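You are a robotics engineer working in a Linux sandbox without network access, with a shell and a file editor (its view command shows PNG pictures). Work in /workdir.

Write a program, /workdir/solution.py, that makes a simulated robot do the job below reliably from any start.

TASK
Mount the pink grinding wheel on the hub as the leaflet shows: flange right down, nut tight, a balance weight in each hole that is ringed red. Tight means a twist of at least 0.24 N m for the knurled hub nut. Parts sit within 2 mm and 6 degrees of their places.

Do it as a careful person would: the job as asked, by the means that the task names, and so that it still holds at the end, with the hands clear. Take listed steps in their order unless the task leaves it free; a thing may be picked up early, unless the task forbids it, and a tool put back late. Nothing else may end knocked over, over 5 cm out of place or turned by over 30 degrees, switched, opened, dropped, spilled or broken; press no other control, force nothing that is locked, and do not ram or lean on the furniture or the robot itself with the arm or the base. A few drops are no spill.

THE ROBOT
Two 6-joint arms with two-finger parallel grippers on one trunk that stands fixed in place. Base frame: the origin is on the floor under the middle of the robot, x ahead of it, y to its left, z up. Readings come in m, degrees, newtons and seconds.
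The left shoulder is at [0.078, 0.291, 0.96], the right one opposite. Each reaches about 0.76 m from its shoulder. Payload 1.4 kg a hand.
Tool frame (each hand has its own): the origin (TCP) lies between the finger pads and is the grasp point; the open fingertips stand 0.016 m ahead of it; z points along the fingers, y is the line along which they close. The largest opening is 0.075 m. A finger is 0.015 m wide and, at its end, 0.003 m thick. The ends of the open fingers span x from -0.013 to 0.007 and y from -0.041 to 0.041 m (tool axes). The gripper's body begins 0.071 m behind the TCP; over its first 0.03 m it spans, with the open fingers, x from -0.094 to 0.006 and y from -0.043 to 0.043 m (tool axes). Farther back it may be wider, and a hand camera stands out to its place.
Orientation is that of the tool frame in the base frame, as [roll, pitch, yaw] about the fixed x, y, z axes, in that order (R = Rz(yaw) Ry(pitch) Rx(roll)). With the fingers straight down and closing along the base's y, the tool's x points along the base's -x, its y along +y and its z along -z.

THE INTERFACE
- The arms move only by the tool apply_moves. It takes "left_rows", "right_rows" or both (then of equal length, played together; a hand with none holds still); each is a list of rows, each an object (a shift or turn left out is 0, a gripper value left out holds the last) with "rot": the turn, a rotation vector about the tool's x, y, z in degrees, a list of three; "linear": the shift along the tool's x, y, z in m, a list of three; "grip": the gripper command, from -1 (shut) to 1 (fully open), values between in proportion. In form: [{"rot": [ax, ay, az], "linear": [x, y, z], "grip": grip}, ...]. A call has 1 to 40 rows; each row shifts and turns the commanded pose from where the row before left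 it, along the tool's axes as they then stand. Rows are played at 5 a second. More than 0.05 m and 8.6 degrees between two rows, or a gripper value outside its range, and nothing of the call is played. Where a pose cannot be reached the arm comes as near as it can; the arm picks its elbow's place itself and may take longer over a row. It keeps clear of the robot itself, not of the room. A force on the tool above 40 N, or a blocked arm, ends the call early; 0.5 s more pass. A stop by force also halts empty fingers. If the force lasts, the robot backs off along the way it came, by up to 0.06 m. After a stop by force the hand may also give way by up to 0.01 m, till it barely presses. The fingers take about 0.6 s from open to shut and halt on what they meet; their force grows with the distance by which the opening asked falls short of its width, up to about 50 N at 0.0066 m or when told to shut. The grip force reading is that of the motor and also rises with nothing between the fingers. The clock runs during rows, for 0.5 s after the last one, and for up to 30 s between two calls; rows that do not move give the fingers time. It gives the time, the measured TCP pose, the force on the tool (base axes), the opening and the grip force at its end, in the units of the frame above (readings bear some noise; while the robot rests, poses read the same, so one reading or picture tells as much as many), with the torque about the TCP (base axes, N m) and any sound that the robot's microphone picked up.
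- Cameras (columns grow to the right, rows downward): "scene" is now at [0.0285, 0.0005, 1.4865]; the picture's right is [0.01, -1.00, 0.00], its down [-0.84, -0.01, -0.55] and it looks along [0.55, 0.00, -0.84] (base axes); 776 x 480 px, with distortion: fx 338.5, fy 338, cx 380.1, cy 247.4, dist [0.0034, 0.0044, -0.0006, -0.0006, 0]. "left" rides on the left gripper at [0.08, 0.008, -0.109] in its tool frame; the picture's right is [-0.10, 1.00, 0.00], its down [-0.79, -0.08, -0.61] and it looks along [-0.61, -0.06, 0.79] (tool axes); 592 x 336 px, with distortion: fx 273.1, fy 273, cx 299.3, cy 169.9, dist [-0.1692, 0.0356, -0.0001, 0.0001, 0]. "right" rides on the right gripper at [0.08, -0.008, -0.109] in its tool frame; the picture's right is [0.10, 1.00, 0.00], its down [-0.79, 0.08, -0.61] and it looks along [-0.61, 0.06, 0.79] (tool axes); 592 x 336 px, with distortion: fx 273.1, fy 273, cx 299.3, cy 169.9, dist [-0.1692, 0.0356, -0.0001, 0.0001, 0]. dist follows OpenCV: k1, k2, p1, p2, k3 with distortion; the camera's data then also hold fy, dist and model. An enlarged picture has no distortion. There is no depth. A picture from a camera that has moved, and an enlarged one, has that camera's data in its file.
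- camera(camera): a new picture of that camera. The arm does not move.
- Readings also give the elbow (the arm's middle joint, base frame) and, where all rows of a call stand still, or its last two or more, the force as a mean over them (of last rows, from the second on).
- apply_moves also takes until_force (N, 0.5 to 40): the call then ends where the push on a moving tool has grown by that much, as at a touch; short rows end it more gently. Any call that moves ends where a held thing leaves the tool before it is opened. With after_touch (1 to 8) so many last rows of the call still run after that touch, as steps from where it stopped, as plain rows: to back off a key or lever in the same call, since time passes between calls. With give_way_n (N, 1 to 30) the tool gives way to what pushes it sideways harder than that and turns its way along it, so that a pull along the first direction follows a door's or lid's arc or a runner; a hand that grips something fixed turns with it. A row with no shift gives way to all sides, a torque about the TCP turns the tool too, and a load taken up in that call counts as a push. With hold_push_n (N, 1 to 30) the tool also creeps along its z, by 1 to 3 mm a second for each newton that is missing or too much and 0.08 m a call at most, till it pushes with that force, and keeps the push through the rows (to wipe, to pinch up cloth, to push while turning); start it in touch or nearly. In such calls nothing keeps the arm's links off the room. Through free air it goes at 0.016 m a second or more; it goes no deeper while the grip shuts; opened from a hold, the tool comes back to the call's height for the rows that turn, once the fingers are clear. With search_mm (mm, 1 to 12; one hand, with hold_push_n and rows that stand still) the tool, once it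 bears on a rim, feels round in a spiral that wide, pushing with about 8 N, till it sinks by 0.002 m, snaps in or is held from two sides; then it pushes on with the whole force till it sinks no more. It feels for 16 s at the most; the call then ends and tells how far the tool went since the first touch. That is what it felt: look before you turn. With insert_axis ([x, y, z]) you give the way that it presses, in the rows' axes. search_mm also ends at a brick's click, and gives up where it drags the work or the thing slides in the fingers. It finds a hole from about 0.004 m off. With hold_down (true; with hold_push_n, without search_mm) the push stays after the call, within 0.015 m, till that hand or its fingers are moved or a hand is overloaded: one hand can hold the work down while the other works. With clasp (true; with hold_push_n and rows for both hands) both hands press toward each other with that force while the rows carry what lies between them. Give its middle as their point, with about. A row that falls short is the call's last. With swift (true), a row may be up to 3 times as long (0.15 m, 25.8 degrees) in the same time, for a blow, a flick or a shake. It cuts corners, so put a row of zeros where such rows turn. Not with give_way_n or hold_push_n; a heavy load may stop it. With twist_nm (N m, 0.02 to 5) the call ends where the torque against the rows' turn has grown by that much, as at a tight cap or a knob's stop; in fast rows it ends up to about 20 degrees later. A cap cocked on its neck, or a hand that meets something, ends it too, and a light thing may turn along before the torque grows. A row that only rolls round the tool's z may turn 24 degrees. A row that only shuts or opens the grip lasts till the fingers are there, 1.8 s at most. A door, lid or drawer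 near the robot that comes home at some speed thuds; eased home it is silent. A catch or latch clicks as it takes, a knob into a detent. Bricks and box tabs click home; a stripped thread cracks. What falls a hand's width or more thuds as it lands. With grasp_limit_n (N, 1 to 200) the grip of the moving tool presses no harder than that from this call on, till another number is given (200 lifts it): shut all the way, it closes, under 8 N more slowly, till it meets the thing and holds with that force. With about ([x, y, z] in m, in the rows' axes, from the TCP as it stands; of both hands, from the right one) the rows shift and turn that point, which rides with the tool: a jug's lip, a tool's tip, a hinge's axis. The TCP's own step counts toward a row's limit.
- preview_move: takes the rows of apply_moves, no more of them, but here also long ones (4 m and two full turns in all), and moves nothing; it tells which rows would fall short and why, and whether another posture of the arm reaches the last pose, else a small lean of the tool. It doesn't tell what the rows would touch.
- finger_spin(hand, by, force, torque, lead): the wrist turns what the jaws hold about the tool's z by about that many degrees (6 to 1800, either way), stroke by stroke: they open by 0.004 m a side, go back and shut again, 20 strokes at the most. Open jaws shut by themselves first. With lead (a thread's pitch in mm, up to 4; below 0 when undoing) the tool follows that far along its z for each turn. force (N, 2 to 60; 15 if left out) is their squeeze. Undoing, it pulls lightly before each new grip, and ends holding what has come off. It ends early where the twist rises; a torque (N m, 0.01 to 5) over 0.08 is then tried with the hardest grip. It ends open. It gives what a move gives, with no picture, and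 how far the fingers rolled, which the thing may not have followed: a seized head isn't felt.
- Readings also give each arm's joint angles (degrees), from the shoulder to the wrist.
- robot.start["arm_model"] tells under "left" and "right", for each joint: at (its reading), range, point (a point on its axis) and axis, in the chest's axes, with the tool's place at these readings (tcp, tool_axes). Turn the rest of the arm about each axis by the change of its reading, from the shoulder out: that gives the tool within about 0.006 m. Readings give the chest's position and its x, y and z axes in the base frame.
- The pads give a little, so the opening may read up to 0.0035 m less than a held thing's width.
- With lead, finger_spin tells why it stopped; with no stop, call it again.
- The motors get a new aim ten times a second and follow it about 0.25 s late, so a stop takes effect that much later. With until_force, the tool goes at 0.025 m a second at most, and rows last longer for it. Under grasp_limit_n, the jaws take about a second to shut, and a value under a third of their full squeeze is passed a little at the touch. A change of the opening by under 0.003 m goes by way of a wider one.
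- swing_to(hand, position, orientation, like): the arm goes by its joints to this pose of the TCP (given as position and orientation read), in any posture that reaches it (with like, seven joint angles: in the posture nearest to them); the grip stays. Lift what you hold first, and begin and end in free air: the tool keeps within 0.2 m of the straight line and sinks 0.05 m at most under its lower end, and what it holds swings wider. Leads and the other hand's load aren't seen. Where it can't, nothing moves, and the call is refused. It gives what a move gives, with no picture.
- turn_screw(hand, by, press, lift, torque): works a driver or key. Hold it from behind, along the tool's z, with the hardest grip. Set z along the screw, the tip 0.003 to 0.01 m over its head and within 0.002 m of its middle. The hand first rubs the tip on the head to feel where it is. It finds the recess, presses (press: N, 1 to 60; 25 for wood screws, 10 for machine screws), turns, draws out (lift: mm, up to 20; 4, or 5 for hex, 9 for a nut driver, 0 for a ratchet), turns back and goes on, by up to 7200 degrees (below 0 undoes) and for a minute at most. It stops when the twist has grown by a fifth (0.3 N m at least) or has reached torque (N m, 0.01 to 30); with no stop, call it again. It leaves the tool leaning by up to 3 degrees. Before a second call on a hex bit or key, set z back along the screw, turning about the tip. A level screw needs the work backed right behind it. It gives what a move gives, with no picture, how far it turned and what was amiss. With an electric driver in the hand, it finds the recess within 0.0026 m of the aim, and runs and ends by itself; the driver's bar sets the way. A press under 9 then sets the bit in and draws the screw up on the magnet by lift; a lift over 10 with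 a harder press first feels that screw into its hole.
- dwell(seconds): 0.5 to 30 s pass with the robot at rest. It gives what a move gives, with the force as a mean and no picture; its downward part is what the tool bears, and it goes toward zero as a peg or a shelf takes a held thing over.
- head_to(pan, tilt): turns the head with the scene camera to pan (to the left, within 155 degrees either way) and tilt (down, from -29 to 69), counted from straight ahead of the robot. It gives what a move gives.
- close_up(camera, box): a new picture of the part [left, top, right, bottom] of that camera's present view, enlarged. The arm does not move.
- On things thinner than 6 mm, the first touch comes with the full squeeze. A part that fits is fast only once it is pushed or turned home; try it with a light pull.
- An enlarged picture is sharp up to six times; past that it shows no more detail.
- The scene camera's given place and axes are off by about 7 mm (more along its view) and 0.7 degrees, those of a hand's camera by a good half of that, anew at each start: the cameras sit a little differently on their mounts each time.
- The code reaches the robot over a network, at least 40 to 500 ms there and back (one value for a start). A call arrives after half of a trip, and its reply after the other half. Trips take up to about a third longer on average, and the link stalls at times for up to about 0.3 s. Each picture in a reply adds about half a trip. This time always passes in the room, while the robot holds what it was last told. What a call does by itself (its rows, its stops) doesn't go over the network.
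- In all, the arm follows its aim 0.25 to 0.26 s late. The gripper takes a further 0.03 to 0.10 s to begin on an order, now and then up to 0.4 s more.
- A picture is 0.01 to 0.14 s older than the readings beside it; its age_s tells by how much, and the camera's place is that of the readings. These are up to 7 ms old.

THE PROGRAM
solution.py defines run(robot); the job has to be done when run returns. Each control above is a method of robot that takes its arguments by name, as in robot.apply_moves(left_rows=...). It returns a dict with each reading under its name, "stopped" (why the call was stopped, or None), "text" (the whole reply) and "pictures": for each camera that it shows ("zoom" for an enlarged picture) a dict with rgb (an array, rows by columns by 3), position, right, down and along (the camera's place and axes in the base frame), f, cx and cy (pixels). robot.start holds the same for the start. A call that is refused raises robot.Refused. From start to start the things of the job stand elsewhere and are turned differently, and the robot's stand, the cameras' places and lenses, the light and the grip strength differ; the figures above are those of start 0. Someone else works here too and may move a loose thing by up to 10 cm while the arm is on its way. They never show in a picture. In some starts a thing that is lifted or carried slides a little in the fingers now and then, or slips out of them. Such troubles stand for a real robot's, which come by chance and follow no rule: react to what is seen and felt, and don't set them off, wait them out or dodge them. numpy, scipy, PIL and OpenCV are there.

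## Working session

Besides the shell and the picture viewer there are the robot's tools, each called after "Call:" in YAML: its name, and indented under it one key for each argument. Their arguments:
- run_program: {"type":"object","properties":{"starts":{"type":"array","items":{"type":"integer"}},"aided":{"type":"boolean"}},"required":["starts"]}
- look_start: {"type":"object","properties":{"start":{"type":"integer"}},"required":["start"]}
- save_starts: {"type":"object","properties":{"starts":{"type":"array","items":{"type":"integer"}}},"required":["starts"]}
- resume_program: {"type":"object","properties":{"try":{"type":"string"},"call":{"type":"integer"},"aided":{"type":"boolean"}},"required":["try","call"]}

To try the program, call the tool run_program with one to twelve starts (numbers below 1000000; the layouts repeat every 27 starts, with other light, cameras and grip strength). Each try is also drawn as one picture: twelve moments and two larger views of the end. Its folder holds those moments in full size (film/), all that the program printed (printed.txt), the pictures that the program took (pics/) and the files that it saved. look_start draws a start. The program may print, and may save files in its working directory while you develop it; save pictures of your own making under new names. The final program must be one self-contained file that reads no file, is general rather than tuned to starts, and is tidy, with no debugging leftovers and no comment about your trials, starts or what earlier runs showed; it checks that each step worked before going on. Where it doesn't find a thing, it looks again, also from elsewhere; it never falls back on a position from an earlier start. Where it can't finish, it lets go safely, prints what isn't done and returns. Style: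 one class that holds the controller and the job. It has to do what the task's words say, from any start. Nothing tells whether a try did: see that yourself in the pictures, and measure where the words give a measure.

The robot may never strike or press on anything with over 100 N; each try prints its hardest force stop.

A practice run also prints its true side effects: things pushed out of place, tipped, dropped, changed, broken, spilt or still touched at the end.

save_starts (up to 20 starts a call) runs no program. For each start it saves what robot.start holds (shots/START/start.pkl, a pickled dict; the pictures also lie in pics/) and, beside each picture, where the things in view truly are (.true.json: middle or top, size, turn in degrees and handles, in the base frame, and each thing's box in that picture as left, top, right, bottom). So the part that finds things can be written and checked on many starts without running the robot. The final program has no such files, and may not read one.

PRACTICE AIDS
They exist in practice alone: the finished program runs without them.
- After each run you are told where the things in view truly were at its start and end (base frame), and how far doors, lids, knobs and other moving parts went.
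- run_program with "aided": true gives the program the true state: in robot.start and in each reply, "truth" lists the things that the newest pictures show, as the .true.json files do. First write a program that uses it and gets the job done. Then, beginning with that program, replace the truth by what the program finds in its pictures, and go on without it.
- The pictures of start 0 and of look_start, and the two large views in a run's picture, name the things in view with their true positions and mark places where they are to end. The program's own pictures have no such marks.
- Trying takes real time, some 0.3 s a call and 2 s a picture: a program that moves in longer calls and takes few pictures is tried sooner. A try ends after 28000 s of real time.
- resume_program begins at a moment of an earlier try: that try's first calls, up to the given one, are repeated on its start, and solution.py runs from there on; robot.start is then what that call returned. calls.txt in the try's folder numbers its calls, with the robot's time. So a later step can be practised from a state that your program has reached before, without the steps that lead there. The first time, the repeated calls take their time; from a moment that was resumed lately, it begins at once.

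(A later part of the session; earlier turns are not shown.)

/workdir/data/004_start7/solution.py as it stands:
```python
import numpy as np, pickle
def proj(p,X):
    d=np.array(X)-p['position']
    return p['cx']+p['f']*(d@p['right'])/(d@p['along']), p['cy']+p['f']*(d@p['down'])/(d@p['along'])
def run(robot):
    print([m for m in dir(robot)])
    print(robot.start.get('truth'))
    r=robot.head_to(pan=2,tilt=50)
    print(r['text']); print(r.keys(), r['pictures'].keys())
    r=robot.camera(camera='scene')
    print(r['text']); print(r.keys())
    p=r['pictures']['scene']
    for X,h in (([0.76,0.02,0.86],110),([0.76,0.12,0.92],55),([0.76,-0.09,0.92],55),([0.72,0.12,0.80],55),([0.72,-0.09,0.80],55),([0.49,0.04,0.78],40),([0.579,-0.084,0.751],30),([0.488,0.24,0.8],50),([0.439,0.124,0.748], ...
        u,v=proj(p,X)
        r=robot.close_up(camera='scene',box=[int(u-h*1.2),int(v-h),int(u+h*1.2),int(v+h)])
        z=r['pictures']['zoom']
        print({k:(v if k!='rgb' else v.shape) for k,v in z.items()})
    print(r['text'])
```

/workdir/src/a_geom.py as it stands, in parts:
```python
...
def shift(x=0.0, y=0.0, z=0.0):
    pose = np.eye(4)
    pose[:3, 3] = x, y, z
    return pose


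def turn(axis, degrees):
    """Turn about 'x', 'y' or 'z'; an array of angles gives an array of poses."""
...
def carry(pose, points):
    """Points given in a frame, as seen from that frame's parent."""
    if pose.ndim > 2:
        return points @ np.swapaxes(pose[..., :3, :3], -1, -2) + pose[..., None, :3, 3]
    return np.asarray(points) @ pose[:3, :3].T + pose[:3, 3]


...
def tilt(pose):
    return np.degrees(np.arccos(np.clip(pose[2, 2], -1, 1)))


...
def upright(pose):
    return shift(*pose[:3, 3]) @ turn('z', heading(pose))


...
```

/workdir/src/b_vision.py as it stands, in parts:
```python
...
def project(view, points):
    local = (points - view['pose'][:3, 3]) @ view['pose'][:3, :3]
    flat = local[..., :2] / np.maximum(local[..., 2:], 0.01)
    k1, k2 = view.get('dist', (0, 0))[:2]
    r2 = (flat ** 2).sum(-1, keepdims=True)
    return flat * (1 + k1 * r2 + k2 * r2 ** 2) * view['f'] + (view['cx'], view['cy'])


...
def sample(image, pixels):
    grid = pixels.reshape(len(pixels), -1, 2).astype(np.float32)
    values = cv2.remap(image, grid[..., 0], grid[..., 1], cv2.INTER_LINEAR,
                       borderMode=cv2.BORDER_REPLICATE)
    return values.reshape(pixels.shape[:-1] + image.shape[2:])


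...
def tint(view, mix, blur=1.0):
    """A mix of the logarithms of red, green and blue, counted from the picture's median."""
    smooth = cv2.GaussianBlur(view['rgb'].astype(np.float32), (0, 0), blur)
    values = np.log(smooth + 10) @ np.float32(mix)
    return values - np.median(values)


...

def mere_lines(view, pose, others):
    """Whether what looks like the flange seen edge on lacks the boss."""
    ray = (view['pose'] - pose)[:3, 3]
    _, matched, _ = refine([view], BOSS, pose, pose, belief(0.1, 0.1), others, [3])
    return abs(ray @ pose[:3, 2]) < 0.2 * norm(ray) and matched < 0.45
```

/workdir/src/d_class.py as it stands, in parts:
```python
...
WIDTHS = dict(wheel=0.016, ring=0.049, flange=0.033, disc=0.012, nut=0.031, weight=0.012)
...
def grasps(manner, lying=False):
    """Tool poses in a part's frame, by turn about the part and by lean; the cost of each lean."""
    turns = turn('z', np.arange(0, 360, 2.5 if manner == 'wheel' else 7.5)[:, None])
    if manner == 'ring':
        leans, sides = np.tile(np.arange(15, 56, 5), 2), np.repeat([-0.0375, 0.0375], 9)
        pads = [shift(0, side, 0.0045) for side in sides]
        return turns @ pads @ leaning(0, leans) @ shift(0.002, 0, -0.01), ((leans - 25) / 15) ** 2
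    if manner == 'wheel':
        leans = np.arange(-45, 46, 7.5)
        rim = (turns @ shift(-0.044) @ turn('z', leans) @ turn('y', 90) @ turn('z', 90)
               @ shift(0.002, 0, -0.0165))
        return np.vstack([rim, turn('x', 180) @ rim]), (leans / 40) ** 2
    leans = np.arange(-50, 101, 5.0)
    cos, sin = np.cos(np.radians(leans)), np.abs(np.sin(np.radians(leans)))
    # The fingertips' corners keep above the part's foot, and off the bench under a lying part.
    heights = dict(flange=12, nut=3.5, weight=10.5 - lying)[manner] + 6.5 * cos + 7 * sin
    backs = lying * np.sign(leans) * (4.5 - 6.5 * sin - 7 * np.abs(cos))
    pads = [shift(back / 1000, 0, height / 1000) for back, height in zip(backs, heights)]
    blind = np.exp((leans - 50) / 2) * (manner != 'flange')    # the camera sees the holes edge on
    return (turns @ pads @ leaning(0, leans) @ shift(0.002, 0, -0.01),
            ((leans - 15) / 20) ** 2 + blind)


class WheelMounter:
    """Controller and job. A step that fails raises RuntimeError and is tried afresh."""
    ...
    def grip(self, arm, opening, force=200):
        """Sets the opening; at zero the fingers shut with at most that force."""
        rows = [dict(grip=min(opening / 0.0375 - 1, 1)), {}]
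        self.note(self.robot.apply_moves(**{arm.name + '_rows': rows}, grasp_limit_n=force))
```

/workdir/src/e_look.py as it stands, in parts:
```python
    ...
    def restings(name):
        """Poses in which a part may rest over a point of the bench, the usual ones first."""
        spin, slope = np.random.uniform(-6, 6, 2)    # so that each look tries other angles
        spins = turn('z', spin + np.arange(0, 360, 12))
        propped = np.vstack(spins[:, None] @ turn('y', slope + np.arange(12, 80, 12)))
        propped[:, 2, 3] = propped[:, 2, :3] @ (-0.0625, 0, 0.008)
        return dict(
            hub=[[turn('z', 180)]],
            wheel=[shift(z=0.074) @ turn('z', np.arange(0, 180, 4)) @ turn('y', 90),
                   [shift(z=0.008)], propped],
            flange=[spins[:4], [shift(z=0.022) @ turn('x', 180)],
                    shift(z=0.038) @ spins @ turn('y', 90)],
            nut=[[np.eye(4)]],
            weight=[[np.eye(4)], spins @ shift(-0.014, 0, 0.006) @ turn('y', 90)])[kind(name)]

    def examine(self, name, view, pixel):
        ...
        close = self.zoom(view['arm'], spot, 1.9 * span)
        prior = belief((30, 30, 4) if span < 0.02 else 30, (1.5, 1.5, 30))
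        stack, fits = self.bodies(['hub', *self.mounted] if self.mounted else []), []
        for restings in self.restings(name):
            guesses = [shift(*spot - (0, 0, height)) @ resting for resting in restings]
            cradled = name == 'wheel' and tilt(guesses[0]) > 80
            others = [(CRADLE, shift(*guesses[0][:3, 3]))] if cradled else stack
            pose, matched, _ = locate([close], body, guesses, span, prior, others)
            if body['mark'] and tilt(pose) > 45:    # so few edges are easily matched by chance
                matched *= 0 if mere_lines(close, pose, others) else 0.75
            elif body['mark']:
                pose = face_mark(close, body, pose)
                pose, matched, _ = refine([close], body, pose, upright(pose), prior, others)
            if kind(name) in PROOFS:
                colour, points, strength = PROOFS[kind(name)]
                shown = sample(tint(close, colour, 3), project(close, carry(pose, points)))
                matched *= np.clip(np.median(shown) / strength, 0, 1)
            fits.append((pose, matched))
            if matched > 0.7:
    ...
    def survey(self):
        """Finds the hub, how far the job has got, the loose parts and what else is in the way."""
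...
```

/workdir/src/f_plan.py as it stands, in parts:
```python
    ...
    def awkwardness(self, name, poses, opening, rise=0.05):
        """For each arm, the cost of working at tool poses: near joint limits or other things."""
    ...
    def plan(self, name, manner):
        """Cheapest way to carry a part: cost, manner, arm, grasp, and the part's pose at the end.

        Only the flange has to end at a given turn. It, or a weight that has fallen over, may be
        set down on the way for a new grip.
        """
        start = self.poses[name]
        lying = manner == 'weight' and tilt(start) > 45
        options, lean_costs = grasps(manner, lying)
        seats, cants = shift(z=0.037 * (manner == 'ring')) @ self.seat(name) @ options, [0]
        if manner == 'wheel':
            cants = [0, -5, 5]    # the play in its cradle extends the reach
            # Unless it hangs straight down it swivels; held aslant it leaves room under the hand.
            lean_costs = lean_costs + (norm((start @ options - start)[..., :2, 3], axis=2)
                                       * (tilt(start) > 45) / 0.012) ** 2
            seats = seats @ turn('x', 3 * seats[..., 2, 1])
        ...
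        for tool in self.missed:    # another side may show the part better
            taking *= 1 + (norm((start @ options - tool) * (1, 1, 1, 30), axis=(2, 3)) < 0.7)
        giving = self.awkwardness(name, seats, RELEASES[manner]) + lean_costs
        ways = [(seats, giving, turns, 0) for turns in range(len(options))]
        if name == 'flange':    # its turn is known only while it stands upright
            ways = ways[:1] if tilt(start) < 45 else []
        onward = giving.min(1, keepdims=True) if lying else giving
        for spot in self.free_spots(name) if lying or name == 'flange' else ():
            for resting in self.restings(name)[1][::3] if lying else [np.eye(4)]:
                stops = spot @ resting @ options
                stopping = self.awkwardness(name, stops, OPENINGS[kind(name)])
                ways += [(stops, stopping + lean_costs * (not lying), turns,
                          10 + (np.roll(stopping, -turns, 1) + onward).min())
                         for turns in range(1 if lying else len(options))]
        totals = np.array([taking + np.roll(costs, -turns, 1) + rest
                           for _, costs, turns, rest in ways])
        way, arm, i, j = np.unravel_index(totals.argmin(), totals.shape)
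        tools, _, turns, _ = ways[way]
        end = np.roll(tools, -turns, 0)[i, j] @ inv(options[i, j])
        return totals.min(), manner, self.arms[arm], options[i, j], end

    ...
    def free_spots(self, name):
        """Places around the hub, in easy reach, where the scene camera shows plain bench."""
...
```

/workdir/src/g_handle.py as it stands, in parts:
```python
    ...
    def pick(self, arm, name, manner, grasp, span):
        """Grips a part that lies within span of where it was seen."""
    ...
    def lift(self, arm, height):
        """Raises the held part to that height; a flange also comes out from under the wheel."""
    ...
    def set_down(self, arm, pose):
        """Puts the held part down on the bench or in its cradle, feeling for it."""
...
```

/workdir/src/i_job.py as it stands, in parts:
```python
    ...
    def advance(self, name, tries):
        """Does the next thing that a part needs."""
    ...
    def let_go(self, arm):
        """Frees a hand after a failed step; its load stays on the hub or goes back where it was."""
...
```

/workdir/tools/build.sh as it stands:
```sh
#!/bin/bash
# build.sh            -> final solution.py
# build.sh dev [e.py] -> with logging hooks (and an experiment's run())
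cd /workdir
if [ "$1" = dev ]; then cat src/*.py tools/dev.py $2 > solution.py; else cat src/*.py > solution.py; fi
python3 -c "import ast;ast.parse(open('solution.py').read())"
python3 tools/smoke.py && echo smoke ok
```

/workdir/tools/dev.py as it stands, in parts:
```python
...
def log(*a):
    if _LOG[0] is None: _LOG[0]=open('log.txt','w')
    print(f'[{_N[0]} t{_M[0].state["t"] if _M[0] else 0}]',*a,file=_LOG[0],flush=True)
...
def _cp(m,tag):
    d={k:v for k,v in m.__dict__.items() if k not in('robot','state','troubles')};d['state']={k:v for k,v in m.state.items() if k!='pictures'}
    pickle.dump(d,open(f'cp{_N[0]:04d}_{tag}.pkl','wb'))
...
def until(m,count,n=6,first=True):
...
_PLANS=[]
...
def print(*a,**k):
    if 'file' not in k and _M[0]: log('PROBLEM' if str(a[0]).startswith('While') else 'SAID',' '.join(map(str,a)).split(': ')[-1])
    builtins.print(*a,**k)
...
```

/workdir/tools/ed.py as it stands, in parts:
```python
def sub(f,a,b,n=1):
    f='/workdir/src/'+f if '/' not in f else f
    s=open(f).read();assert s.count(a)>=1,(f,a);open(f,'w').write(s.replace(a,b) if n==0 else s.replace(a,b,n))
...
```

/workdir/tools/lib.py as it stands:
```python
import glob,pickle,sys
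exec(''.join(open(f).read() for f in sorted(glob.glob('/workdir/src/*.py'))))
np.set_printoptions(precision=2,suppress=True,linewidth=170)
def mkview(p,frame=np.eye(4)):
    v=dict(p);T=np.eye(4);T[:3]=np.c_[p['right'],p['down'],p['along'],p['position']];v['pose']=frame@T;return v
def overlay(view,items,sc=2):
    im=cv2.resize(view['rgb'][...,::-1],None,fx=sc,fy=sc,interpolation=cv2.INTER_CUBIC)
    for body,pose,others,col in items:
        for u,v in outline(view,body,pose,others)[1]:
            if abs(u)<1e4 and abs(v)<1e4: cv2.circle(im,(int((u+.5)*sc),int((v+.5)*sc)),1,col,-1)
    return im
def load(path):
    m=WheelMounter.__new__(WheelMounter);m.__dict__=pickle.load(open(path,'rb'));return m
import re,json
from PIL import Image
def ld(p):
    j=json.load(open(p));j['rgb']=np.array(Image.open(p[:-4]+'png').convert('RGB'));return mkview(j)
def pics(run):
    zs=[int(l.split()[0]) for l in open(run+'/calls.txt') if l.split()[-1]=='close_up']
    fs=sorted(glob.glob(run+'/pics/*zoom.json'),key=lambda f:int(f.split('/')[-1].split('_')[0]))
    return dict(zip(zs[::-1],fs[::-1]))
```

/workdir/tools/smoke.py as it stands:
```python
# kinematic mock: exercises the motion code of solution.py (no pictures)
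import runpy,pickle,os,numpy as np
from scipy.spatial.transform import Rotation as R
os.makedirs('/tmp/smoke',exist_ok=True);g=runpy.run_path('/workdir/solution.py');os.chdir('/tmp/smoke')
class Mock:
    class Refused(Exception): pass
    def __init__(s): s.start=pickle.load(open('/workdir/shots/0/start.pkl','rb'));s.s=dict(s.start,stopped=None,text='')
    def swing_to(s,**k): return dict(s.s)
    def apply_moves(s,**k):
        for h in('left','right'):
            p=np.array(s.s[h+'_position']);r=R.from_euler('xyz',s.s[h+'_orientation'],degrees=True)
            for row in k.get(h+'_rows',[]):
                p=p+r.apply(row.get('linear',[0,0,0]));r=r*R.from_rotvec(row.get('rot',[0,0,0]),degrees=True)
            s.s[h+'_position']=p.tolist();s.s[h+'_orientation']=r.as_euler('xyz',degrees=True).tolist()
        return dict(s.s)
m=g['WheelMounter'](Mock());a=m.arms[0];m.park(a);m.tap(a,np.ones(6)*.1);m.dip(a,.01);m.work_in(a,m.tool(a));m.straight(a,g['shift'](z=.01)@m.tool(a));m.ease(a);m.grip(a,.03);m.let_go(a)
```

```bash
cd /workdir; cp -r src backup/src_092pre; cat > /tmp/ed1.py <<'E'
exec(open('tools/ed.py').read())
sub('src/b_vision.py','''def mere_lines(''','''def plain_top(view, pose):
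    """Whether a nut's upper face is of one shade from the bore outwards: no collar is on it."""
    spokes = carry(pose @ turn('z', np.arange(0, 360, 15)),
                   np.linspace((0.01, 0, 0.016), (0.013, 0, 0.016), 4))
    return np.median(np.ptp(sample(tint(view, (0, 1, 0)), project(view, spokes)), axis=1)) < 0.2


def mere_lines(''')
sub('src/e_look.py','''            nut=[[np.eye(4)]],
            weight=[[np.eye(4)], spins''','''            nut=[[np.eye(4)], [shift(z=0.016) @ turn('x', 180)],
                 spins @ shift(-0.01, 0, 0.0157) @ turn('y', 90)],
            weight=[[np.eye(4)], spins''')
sub('src/e_look.py','''            if body['mark'] and tilt(pose) > 45:    # so few edges are easily matched by chance
                matched *= 0 if mere_lines(close, pose, others) else 0.75
''','''            if name in ('flange', 'nut') and tilt(pose) > 45:    # so few edges match by chance
                matched *= 0 if body['mark'] and mere_lines(close, pose, others) else 0.75
            elif name == 'nut':    # upside down, its outline is much the same
                matched *= plain_top(close, pose)
''')
sub('src/f_plan.py','''        Only the flange has to end at a given turn. It, or a weight that has fallen over, may be
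        set down on the way for a new grip.''','''        Only the flange has to end at a given turn. It, or a small part that has fallen over, may
        be set down on the way for a new grip.''')
sub('src/f_plan.py',"lying = manner == 'weight' and tilt(start) > 45","lying = manner in ('nut', 'weight') and tilt(start) > 45")
sub('src/f_plan.py',"self.restings(name)[1][::3]","self.restings(name)[-1][::3]")
sub('src/f_plan.py',"for turns in range(1 if lying else len(options))]","for turns in range(1 if lying and tilt(start) < 135 else len(options))]")
sub('src/d_class.py',"    leans = np.arange(-50, 101, 5.0)\n","    leans = np.arange(-140, 141, 5.0) if lying and manner == 'nut' else np.arange(-50, 101, 5.0)\n")
sub('src/d_class.py',"    backs = lying * np.sign(leans) * (4.5 - 6.5 * sin - 7 * np.abs(cos))\n",
"""    spare = 500 * WIDTHS[manner] - 1.5 - 6.5 * sin - 7 * np.abs(cos)
    backs = lying * np.sign(leans) * np.minimum(spare, 0)
""")
E
python3 /tmp/ed1.py; awk 'length>100' src/*
cat > /tmp/p.py <<'E'
exec(open('tools/lib.py').read())
import time
FL=shift(z=.016)@turn('x',180)
rng=np.random.default_rng(0)
for f in sorted(glob.glob('runs/091*/cp*_nut.pkl')):
    m=load(f);m.__dict__.setdefault('missed',[])
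    if m.threaded or 'nut' not in m.poses or m.poses['nut'][2,3]>.78: continue
    m.poses['nut']=upright(m.poses['nut'])@FL;out=[]
    for k in range(3):
        t=time.time()
        cost,_,arm,grasp,end=m.plan('nut','nut')
        lean=lambda T:180-tilt(T)
        out.append('%.0f %s in %.0f take %.0f give %.0f endtilt %.0f (%.1fs)'%(cost,arm.name,lean(grasp),lean(m.poses['nut']@grasp)*np.sign(-(m.poses['nut']@grasp)[2,0]),lean(end@grasp)*np.sign(-(end@grasp)[2,0]),tilt(end),time.time()-t))
        m.poses['nut']=end
        if tilt(end)<10: break
    print(f[5:],' | '.join(out))
E
python3 /tmp/p.py
```

```text
091_start210/cp0214_nut.pkl 114 right in 130 take 50 give -40 endtilt 90 (8.7s) | 9 left in 40 take 50 give -40 endtilt 1 (8.7s)
091_start211/cp0222_nut.pkl 107 left in 130 take 50 give -40 endtilt 90 (9.7s) | 10 left in 40 take 50 give -40 endtilt 0 (9.4s)
091_start212/cp0218_nut.pkl 108 left in 130 take 50 give -40 endtilt 90 (9.4s) | 11 left in 40 take 50 give -40 endtilt 0 (9.3s)
091_start213/cp0228_nut.pkl 111 right in 140 take -40 give 50 endtilt 90 (6.9s) | 17 left in 55 take 36 give -55 endtilt 0 (6.8s)
091_start214/cp0200_nut.pkl 106 right in 130 take 50 give -40 endtilt 90 (8.4s) | 10 left in 40 take 50 give -41 endtilt 1 (8.4s)
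091_start214/cp0217_nut.pkl 95 right in 140 take -40 give 50 endtilt 90 (7.8s) | 10 left in 40 take 50 give -41 endtilt 1 (8.0s)
091_start214/cp0244_nut.pkl 106 right in 130 take 50 give -40 endtilt 90 (8.6s) | 10 left in 40 take 50 give -41 endtilt 1 (8.3s)
091_start215/cp0192_nut.pkl 592 left in 130 take 50 give -40 endtilt 90 (5.7s) | 53 left in 100 take -18 give -25 endtilt 90 (5.5s) | 16 left in 55 take 36 give -55 endtilt 0 (6.3s)
091_start216/cp0240_nut.pkl 107 left in 130 take 50 give -40 endtilt 90 (8.4s) | 10 right in 40 take 50 give -40 endtilt 0 (6.8s)
091_start216/cp0265_nut.pkl 133 left in 130 take 50 give -40 endtilt 90 (7.0s) | 17 left in 55 take 36 give -55 endtilt 0 (7.3s)
091_start217/cp0243_nut.pkl 108 left in 130 take 50 give -40 endtilt 90 (8.1s) | 11 left in 40 take 50 give -40 endtilt 0 (8.1s)
091_start218/cp0262_nut.pkl 59 right in 140 take -40 give 50 endtilt 90 (6.6s) | 19 left in 60 take 30 give -60 endtilt 0 (6.4s)
091_start219/cp0214_nut.pkl 108 left in 130 take 50 give -40 endtilt 90 (8.1s) | 10 left in 40 take 50 give -40 endtilt 0 (7.8s)
091_start220/cp0206_nut.pkl 115 right in 130 take 50 give -40 endtilt 90 (5.2s) | 14 right in 50 take 40 give -51 endtilt 1 (5.1s)
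091_start221/cp0224_nut.pkl 86 right in 140 take -40 give 50 endtilt 90 (7.3s) | 10 left in 40 take 50 give -41 endtilt 1 (7.1s)
091_start221/cp0238_nut.pkl 82 right in 140 take -40 give 50 endtilt 90 (7.3s) | 10 left in 40 take 50 give -41 endtilt 1 (7.2s)
```

```bash
cd /workdir; cat > /tmp/e.py <<'E'
FL=shift(z=.016)@turn('x',180)
def move_nut(m,ends):
    options,_=grasps('nut',True);start=m.poses['nut'];best=None
    taking=m.awkwardness('nut',start@options,.048)
    for end in ends:
        g=m.awkwardness('nut',end@options,.048)
        for t in range(48):
            tot=taking+np.roll(g,-t,1);k,i,j=np.unravel_index(tot.argmin(),tot.shape)
            if best is None or tot.min()<best[0]: best=(tot.min(),m.arms[k],options[i,j],end@options[(i+t)%48,j]@inv(options[i,j]))
    cost,arm,grasp,end=best;_PLANS.append((cost,'nut',arm,grasp,end))
    m.pick(arm,'nut','nut',grasp,.02);m.lift(arm,m.bench+.07);m.set_down(arm,end)
def run(robot):
    m=WheelMounter(robot);until(m,2,12,False)
    rng=np.random.default_rng(int(abs(robot.start['left_position'][0])*1e4+robot.start['pictures']['scene']['rgb'].sum()))
    both=rng.random()<.7
    for _ in range(5):
        try:
            if 'nut' not in m.poses: break
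            T=tilt(m.poses['nut']);sp=list(m.free_spots('nut'))
            if T<45: move_nut(m,[s@r for s in sp[:3] for r in (m.restings('nut')[-1][::3] if both else [m.restings('nut')[-1][rng.integers(30)]])])
            elif T<135 and both: move_nut(m,[s@FL for s in sp[:3]])
            else: break
        except RuntimeError as p: log('HARNESS',p)
        for a in m.arms: m.let_go(a)
        m.survey()
    _cp(m,'flipped');print('harness: nut tilt',tilt(m.poses['nut']) if 'nut' in m.poses else None,'wanted',180 if both else 90)
    until(m,3,1,False) if False else None
    for i in range(6):
        try:
            for a in m.arms: m.let_go(a)
            m.survey()
            if m.threaded: break
            m.advance('nut',i+1)
        except RuntimeError as p: print('While: ',p)
    print('threaded',m.threaded)
E
tools/build.sh dev /tmp/e.py
```

```text
smoke ok
```

Call:
run_program:
  starts: [210,211,213,214,215,217,218,220,200,204]

```text
start 210: the program ran to its end; ended at 597 s after 451 calls; force stops 0; side effects: none; picture: runs/092_start210/film.png
truly, at the start (base frame, m): pink grinding wheel middle [0.461, 0.319, 0.814], turned -98.0 degrees; wheel flange middle [0.63, 0.003, 0.751], turned 175.0 degrees; balance weight middle [0.471, -0.022, 0.766], turned -85.0 degrees; balance weight middle [0.533, -0.187, 0.751], turned -96.0 degrees; knurled hub nut middle [0.407, -0.018, 0.748], turned -31.0 degrees; small beech block middle [0.473, -0.044, 0.751], turned -85.0 degrees; wheel cradle middle [0.461, 0.319, 0.762], turned -98.0 degrees
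truly, at the end (base frame, m): pink grinding wheel middle [0.502, 0.1, 0.81], turned 104.0 degrees; wheel flange middle [0.502, 0.1, 0.829], turned -90.0 degrees; balance weight middle [0.471, -0.022, 0.766], turned -85.0 degrees; balance weight middle [0.533, -0.187, 0.751], turned -96.0 degrees; knurled hub nut middle [0.502, 0.1, 0.857], turned -99.0 degrees; wheel cradle middle [0.462, 0.319, 0.762], turned -97.0 degrees
['wheel', 'flange']
harness: nut tilt 90.84863290228564 wanted 90
While:  the nut is not where it was
threaded True

start 211: the program ran to its end; ended at 374 s after 303 calls; force stops 0; side effects: none; picture: runs/092_start211/film.png
truly, at the start (base frame, m): pink grinding wheel middle [0.526, 0.368, 0.814], turned -71.0 degrees; wheel flange middle [0.561, 0.007, 0.751], turned -85.0 degrees; balance weight middle [0.354, -0.057, 0.751], turned 1.0 degrees; balance weight middle [0.354, -0.091, 0.751], turned -35.0 degrees; knurled hub nut middle [0.375, 0.169, 0.748], turned 138.0 degrees; small beech block middle [0.442, -0.06, 0.751], turned -90.0 degrees; wheel cradle middle [0.526, 0.368, 0.762], turned -71.0 degrees
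truly, at the end (base frame, m): pink grinding wheel middle [0.502, 0.15, 0.81], turned 98.0 degrees; wheel flange middle [0.502, 0.15, 0.829], turned -90.0 degrees; balance weight middle [0.354, -0.057, 0.751], turned 1.0 degrees; balance weight middle [0.354, -0.091, 0.751], turned -35.0 degrees; knurled hub nut middle [0.502, 0.15, 0.857], turned -132.0 degrees
['wheel', 'flange']
harness: nut tilt 90.18197631009683 wanted 90
threaded True

start 213: the program ran to its end; ended at 928 s after 584 calls; force stops 6, the hardest at 44 N; side effects: none; picture: runs/092_start213/film.png
truly, at the start (base frame, m): pink grinding wheel middle [0.482, 0.25, 0.814], turned -128.0 degrees; wheel flange middle [0.61, -0.052, 0.751], turned 63.0 degrees; balance weight middle [0.394, -0.102, 0.751], turned -173.0 degrees; balance weight middle [0.431, -0.206, 0.751], turned 54.0 degrees; knurled hub nut middle [0.437, -0.024, 0.748], turned -134.0 degrees; small beech block middle [0.492, -0.11, 0.751], turned -90.0 degrees; wheel cradle middle [0.482, 0.25, 0.762], turned -128.0 degrees
truly, at the end (base frame, m): pink grinding wheel middle [0.552, 0.1, 0.81], turned -154.0 degrees; wheel flange middle [0.552, 0.1, 0.829], turned -90.0 degrees; balance weight middle [0.394, -0.102, 0.751], turned -173.0 degrees; balance weight middle [0.431, -0.206, 0.751], turned 54.0 degrees; knurled hub nut middle [0.552, 0.1, 0.857], turned 157.0 degrees
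['wheel', 'flange']
harness: nut tilt 89.69223764927878 wanted 180
threaded True

start 214: the program ran to its end; ended at 409 s after 310 calls; force stops 0; side effects: none; picture: runs/092_start214/film.png
truly, at the start (base frame, m): pink grinding wheel middle [0.519, 0.188, 0.814], turned -109.0 degrees; wheel flange middle [0.601, -0.052, 0.751], turned -85.0 degrees; balance weight middle [0.382, -0.121, 0.751], turned 51.0 degrees; balance weight middle [0.501, -0.189, 0.751], turned 75.0 degrees; knurled hub nut middle [0.447, -0.056, 0.748], turned -43.0 degrees; small beech block middle [0.442, -0.16, 0.751], turned -90.0 degrees; wheel cradle middle [0.519, 0.188, 0.762], turned -109.0 degrees
truly, at the end (base frame, m): pink grinding wheel middle [0.502, 0.05, 0.81], turned -146.0 degrees; wheel flange middle [0.502, 0.05, 0.829], turned -90.0 degrees; balance weight middle [0.382, -0.121, 0.751], turned 51.0 degrees; balance weight middle [0.501, -0.189, 0.751], turned 75.0 degrees; knurled hub nut middle [0.502, 0.05, 0.857], turned -75.0 degrees
['wheel', 'flange']
harness: nut tilt 90.3517600335416 wanted 90
threaded True

start 215: the program ran to its end; ended at 462 s after 370 calls; force stops 0; side effects: none; picture: runs/092_start215/film.png
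truly, at the start (base frame, m): pink grinding wheel middle [0.412, 0.234, 0.814], turned -100.0 degrees; wheel flange middle [0.606, -0.024, 0.751], turned -9.0 degrees; balance weight middle [0.456, -0.044, 0.751], turned 53.0 degrees; balance weight middle [0.404, -0.109, 0.751], turned -25.0 degrees; knurled hub nut middle [0.421, 0.035, 0.748], turned 109.0 degrees; wheel cradle middle [0.412, 0.234, 0.762], turned -100.0 degrees; small beech block middle [0.492, -0.11, 0.751], turned -90.0 degrees
truly, at the end (base frame, m): pink grinding wheel middle [0.552, 0.1, 0.81], turned 143.0 degrees; wheel flange middle [0.552, 0.1, 0.829], turned -90.0 degrees; balance weight middle [0.456, -0.044, 0.751], turned 53.0 degrees; balance weight middle [0.404, -0.109, 0.751], turned -25.0 degrees; knurled hub nut middle [0.552, 0.1, 0.857], turned 39.0 degrees
['wheel', 'flange']
harness: nut tilt None wanted 180
While:  the nut is nowhere to be seen
threaded True

start 217: the program ran to its end; ended at 697 s after 481 calls; force stops 0; side effects: none; picture: runs/092_start217/film.png
truly, at the start (base frame, m): pink grinding wheel middle [0.529, 0.329, 0.814], turned -122.0 degrees; wheel flange middle [0.65, -0.072, 0.751], turned 147.0 degrees; balance weight middle [0.439, -0.05, 0.751], turned -106.0 degrees; balance weight middle [0.398, -0.09, 0.751], turned -165.0 degrees; knurled hub nut middle [0.415, 0.093, 0.748], turned -73.0 degrees; wheel cradle middle [0.529, 0.329, 0.762], turned -122.0 degrees; small beech block middle [0.492, -0.06, 0.751], turned -90.0 degrees
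truly, at the end (base frame, m): pink grinding wheel middle [0.552, 0.15, 0.81], turned -162.0 degrees; wheel flange middle [0.552, 0.15, 0.829], turned -90.0 degrees; balance weight middle [0.439, -0.05, 0.751], turned -106.0 degrees; balance weight middle [0.398, -0.09, 0.751], turned -165.0 degrees; knurled hub nut middle [0.552, 0.15, 0.857], turned -74.0 degrees
['wheel', 'flange']
harness: nut tilt None wanted 180
threaded True

start 218: the program ran to its end; ended at 642 s after 437 calls; force stops 0; side effects: none; picture: runs/092_start218/film.png
truly, at the start (base frame, m): pink grinding wheel middle [0.46, 0.215, 0.814], turned -103.0 degrees; wheel flange middle [0.678, 0.025, 0.751], turned -43.0 degrees; balance weight middle [0.444, -0.148, 0.751], turned 89.0 degrees; balance weight middle [0.562, -0.193, 0.751], turned 48.0 degrees; knurled hub nut middle [0.441, -0.007, 0.748], turned 57.0 degrees; wheel cradle middle [0.46, 0.215, 0.762], turned -103.0 degrees; small beech block middle [0.492, -0.11, 0.751], turned -90.0 degrees
truly, at the end (base frame, m): pink grinding wheel middle [0.552, 0.1, 0.81], turned 137.0 degrees; wheel flange middle [0.552, 0.1, 0.829], turned -90.0 degrees; balance weight middle [0.444, -0.148, 0.751], turned 89.0 degrees; balance weight middle [0.562, -0.193, 0.751], turned 48.0 degrees; knurled hub nut middle [0.552, 0.1, 0.857], turned 136.0 degrees
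['wheel', 'flange']
harness: nut tilt 90.48167846472376 wanted 90
threaded True

start 220: the program ran to its end; ended at 683 s after 534 calls; force stops 0; side effects: none; picture: runs/092_start220/film.png
truly, at the start (base frame, m): pink grinding wheel middle [0.414, 0.164, 0.814], turned -63.0 degrees; wheel flange middle [0.55, -0.066, 0.751], turned -21.0 degrees; balance weight middle [0.386, -0.036, 0.751], turned 40.0 degrees; balance weight middle [0.376, -0.179, 0.751], turned -165.0 degrees; knurled hub nut middle [0.362, 0.021, 0.748], turned -31.0 degrees; wheel cradle middle [0.414, 0.164, 0.762], turned -63.0 degrees; small beech block middle [0.442, -0.16, 0.751], turned -90.0 degrees
truly, at the end (base frame, m): pink grinding wheel middle [0.502, 0.05, 0.81], turned 106.0 degrees; wheel flange middle [0.502, 0.05, 0.829], turned -89.0 degrees; balance weight middle [0.386, -0.036, 0.751], turned 40.0 degrees; balance weight middle [0.376, -0.179, 0.751], turned -165.0 degrees; knurled hub nut middle [0.502, 0.05, 0.857], turned 1.0 degrees
['wheel', 'flange']
harness: nut tilt 178.2823919185024 wanted 180
While:  the nut is not where it was
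While:  the nut is not where it was
While:  the nut is not where it was
threaded True

start 200: the program ran to its end; ended at 691 s after 448 calls; force stops 0; side effects: none; picture: runs/092_start200/film.png
truly, at the start (base frame, m): pink grinding wheel middle [0.539, 0.359, 0.814], turned -54.0 degrees; wheel flange middle [0.559, 0.076, 0.751], turned -132.0 degrees; balance weight middle [0.311, -0.031, 0.751], turned 158.0 degrees; balance weight middle [0.323, -0.108, 0.751], turned 103.0 degrees; knurled hub nut middle [0.388, 0.025, 0.748], turned -146.0 degrees; small beech block middle [0.392, -0.06, 0.751], turned -90.0 degrees; wheel cradle middle [0.539, 0.359, 0.762], turned -54.0 degrees
truly, at the end (base frame, m): pink grinding wheel middle [0.452, 0.15, 0.81], turned -38.0 degrees; wheel flange middle [0.452, 0.15, 0.829], turned -90.0 degrees; balance weight middle [0.311, -0.031, 0.751], turned 158.0 degrees; balance weight middle [0.323, -0.108, 0.751], turned 103.0 degrees; knurled hub nut middle [0.452, 0.15, 0.857], turned 151.0 degrees
['wheel', 'flange']
harness: nut tilt None wanted 90
While:  the nut is not where it was
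While:  the left arm was out of reach
While:  the nut is not where it was
While:  the nut slipped out of the fingers
threaded True

start 204: the program ran to its end; ended at 748 s after 446 calls; force stops 0; side effects: none; picture: runs/092_start204/film.png
truly, at the start (base frame, m): pink grinding wheel middle [0.391, 0.361, 0.814], turned -50.0 degrees; wheel flange middle [0.575, 0.124, 0.751], turned -65.0 degrees; balance weight middle [0.36, 0.053, 0.751], turned -95.0 degrees; balance weight middle [0.45, -0.079, 0.751], turned -148.0 degrees; knurled hub nut middle [0.359, 0.102, 0.748], turned -161.0 degrees; small beech block middle [0.392, -0.06, 0.751], turned -90.0 degrees; wheel cradle middle [0.391, 0.361, 0.762], turned -50.0 degrees
truly, at the end (base frame, m): pink grinding wheel middle [0.452, 0.15, 0.81], turned -66.0 degrees; wheel flange middle [0.452, 0.15, 0.829], turned -90.0 degrees; balance weight middle [0.36, 0.053, 0.751], turned -95.0 degrees; balance weight middle [0.45, -0.079, 0.751], turned -148.0 degrees; knurled hub nut middle [0.452, 0.15, 0.857], turned -63.0 degrees; wheel cradle middle [0.391, 0.362, 0.762], turned -50.0 degrees
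['wheel', 'flange']
harness: nut tilt 178.66493463887684 wanted 180
While:  the nut is not where it was
While:  the nut is not where it was
threaded True
```

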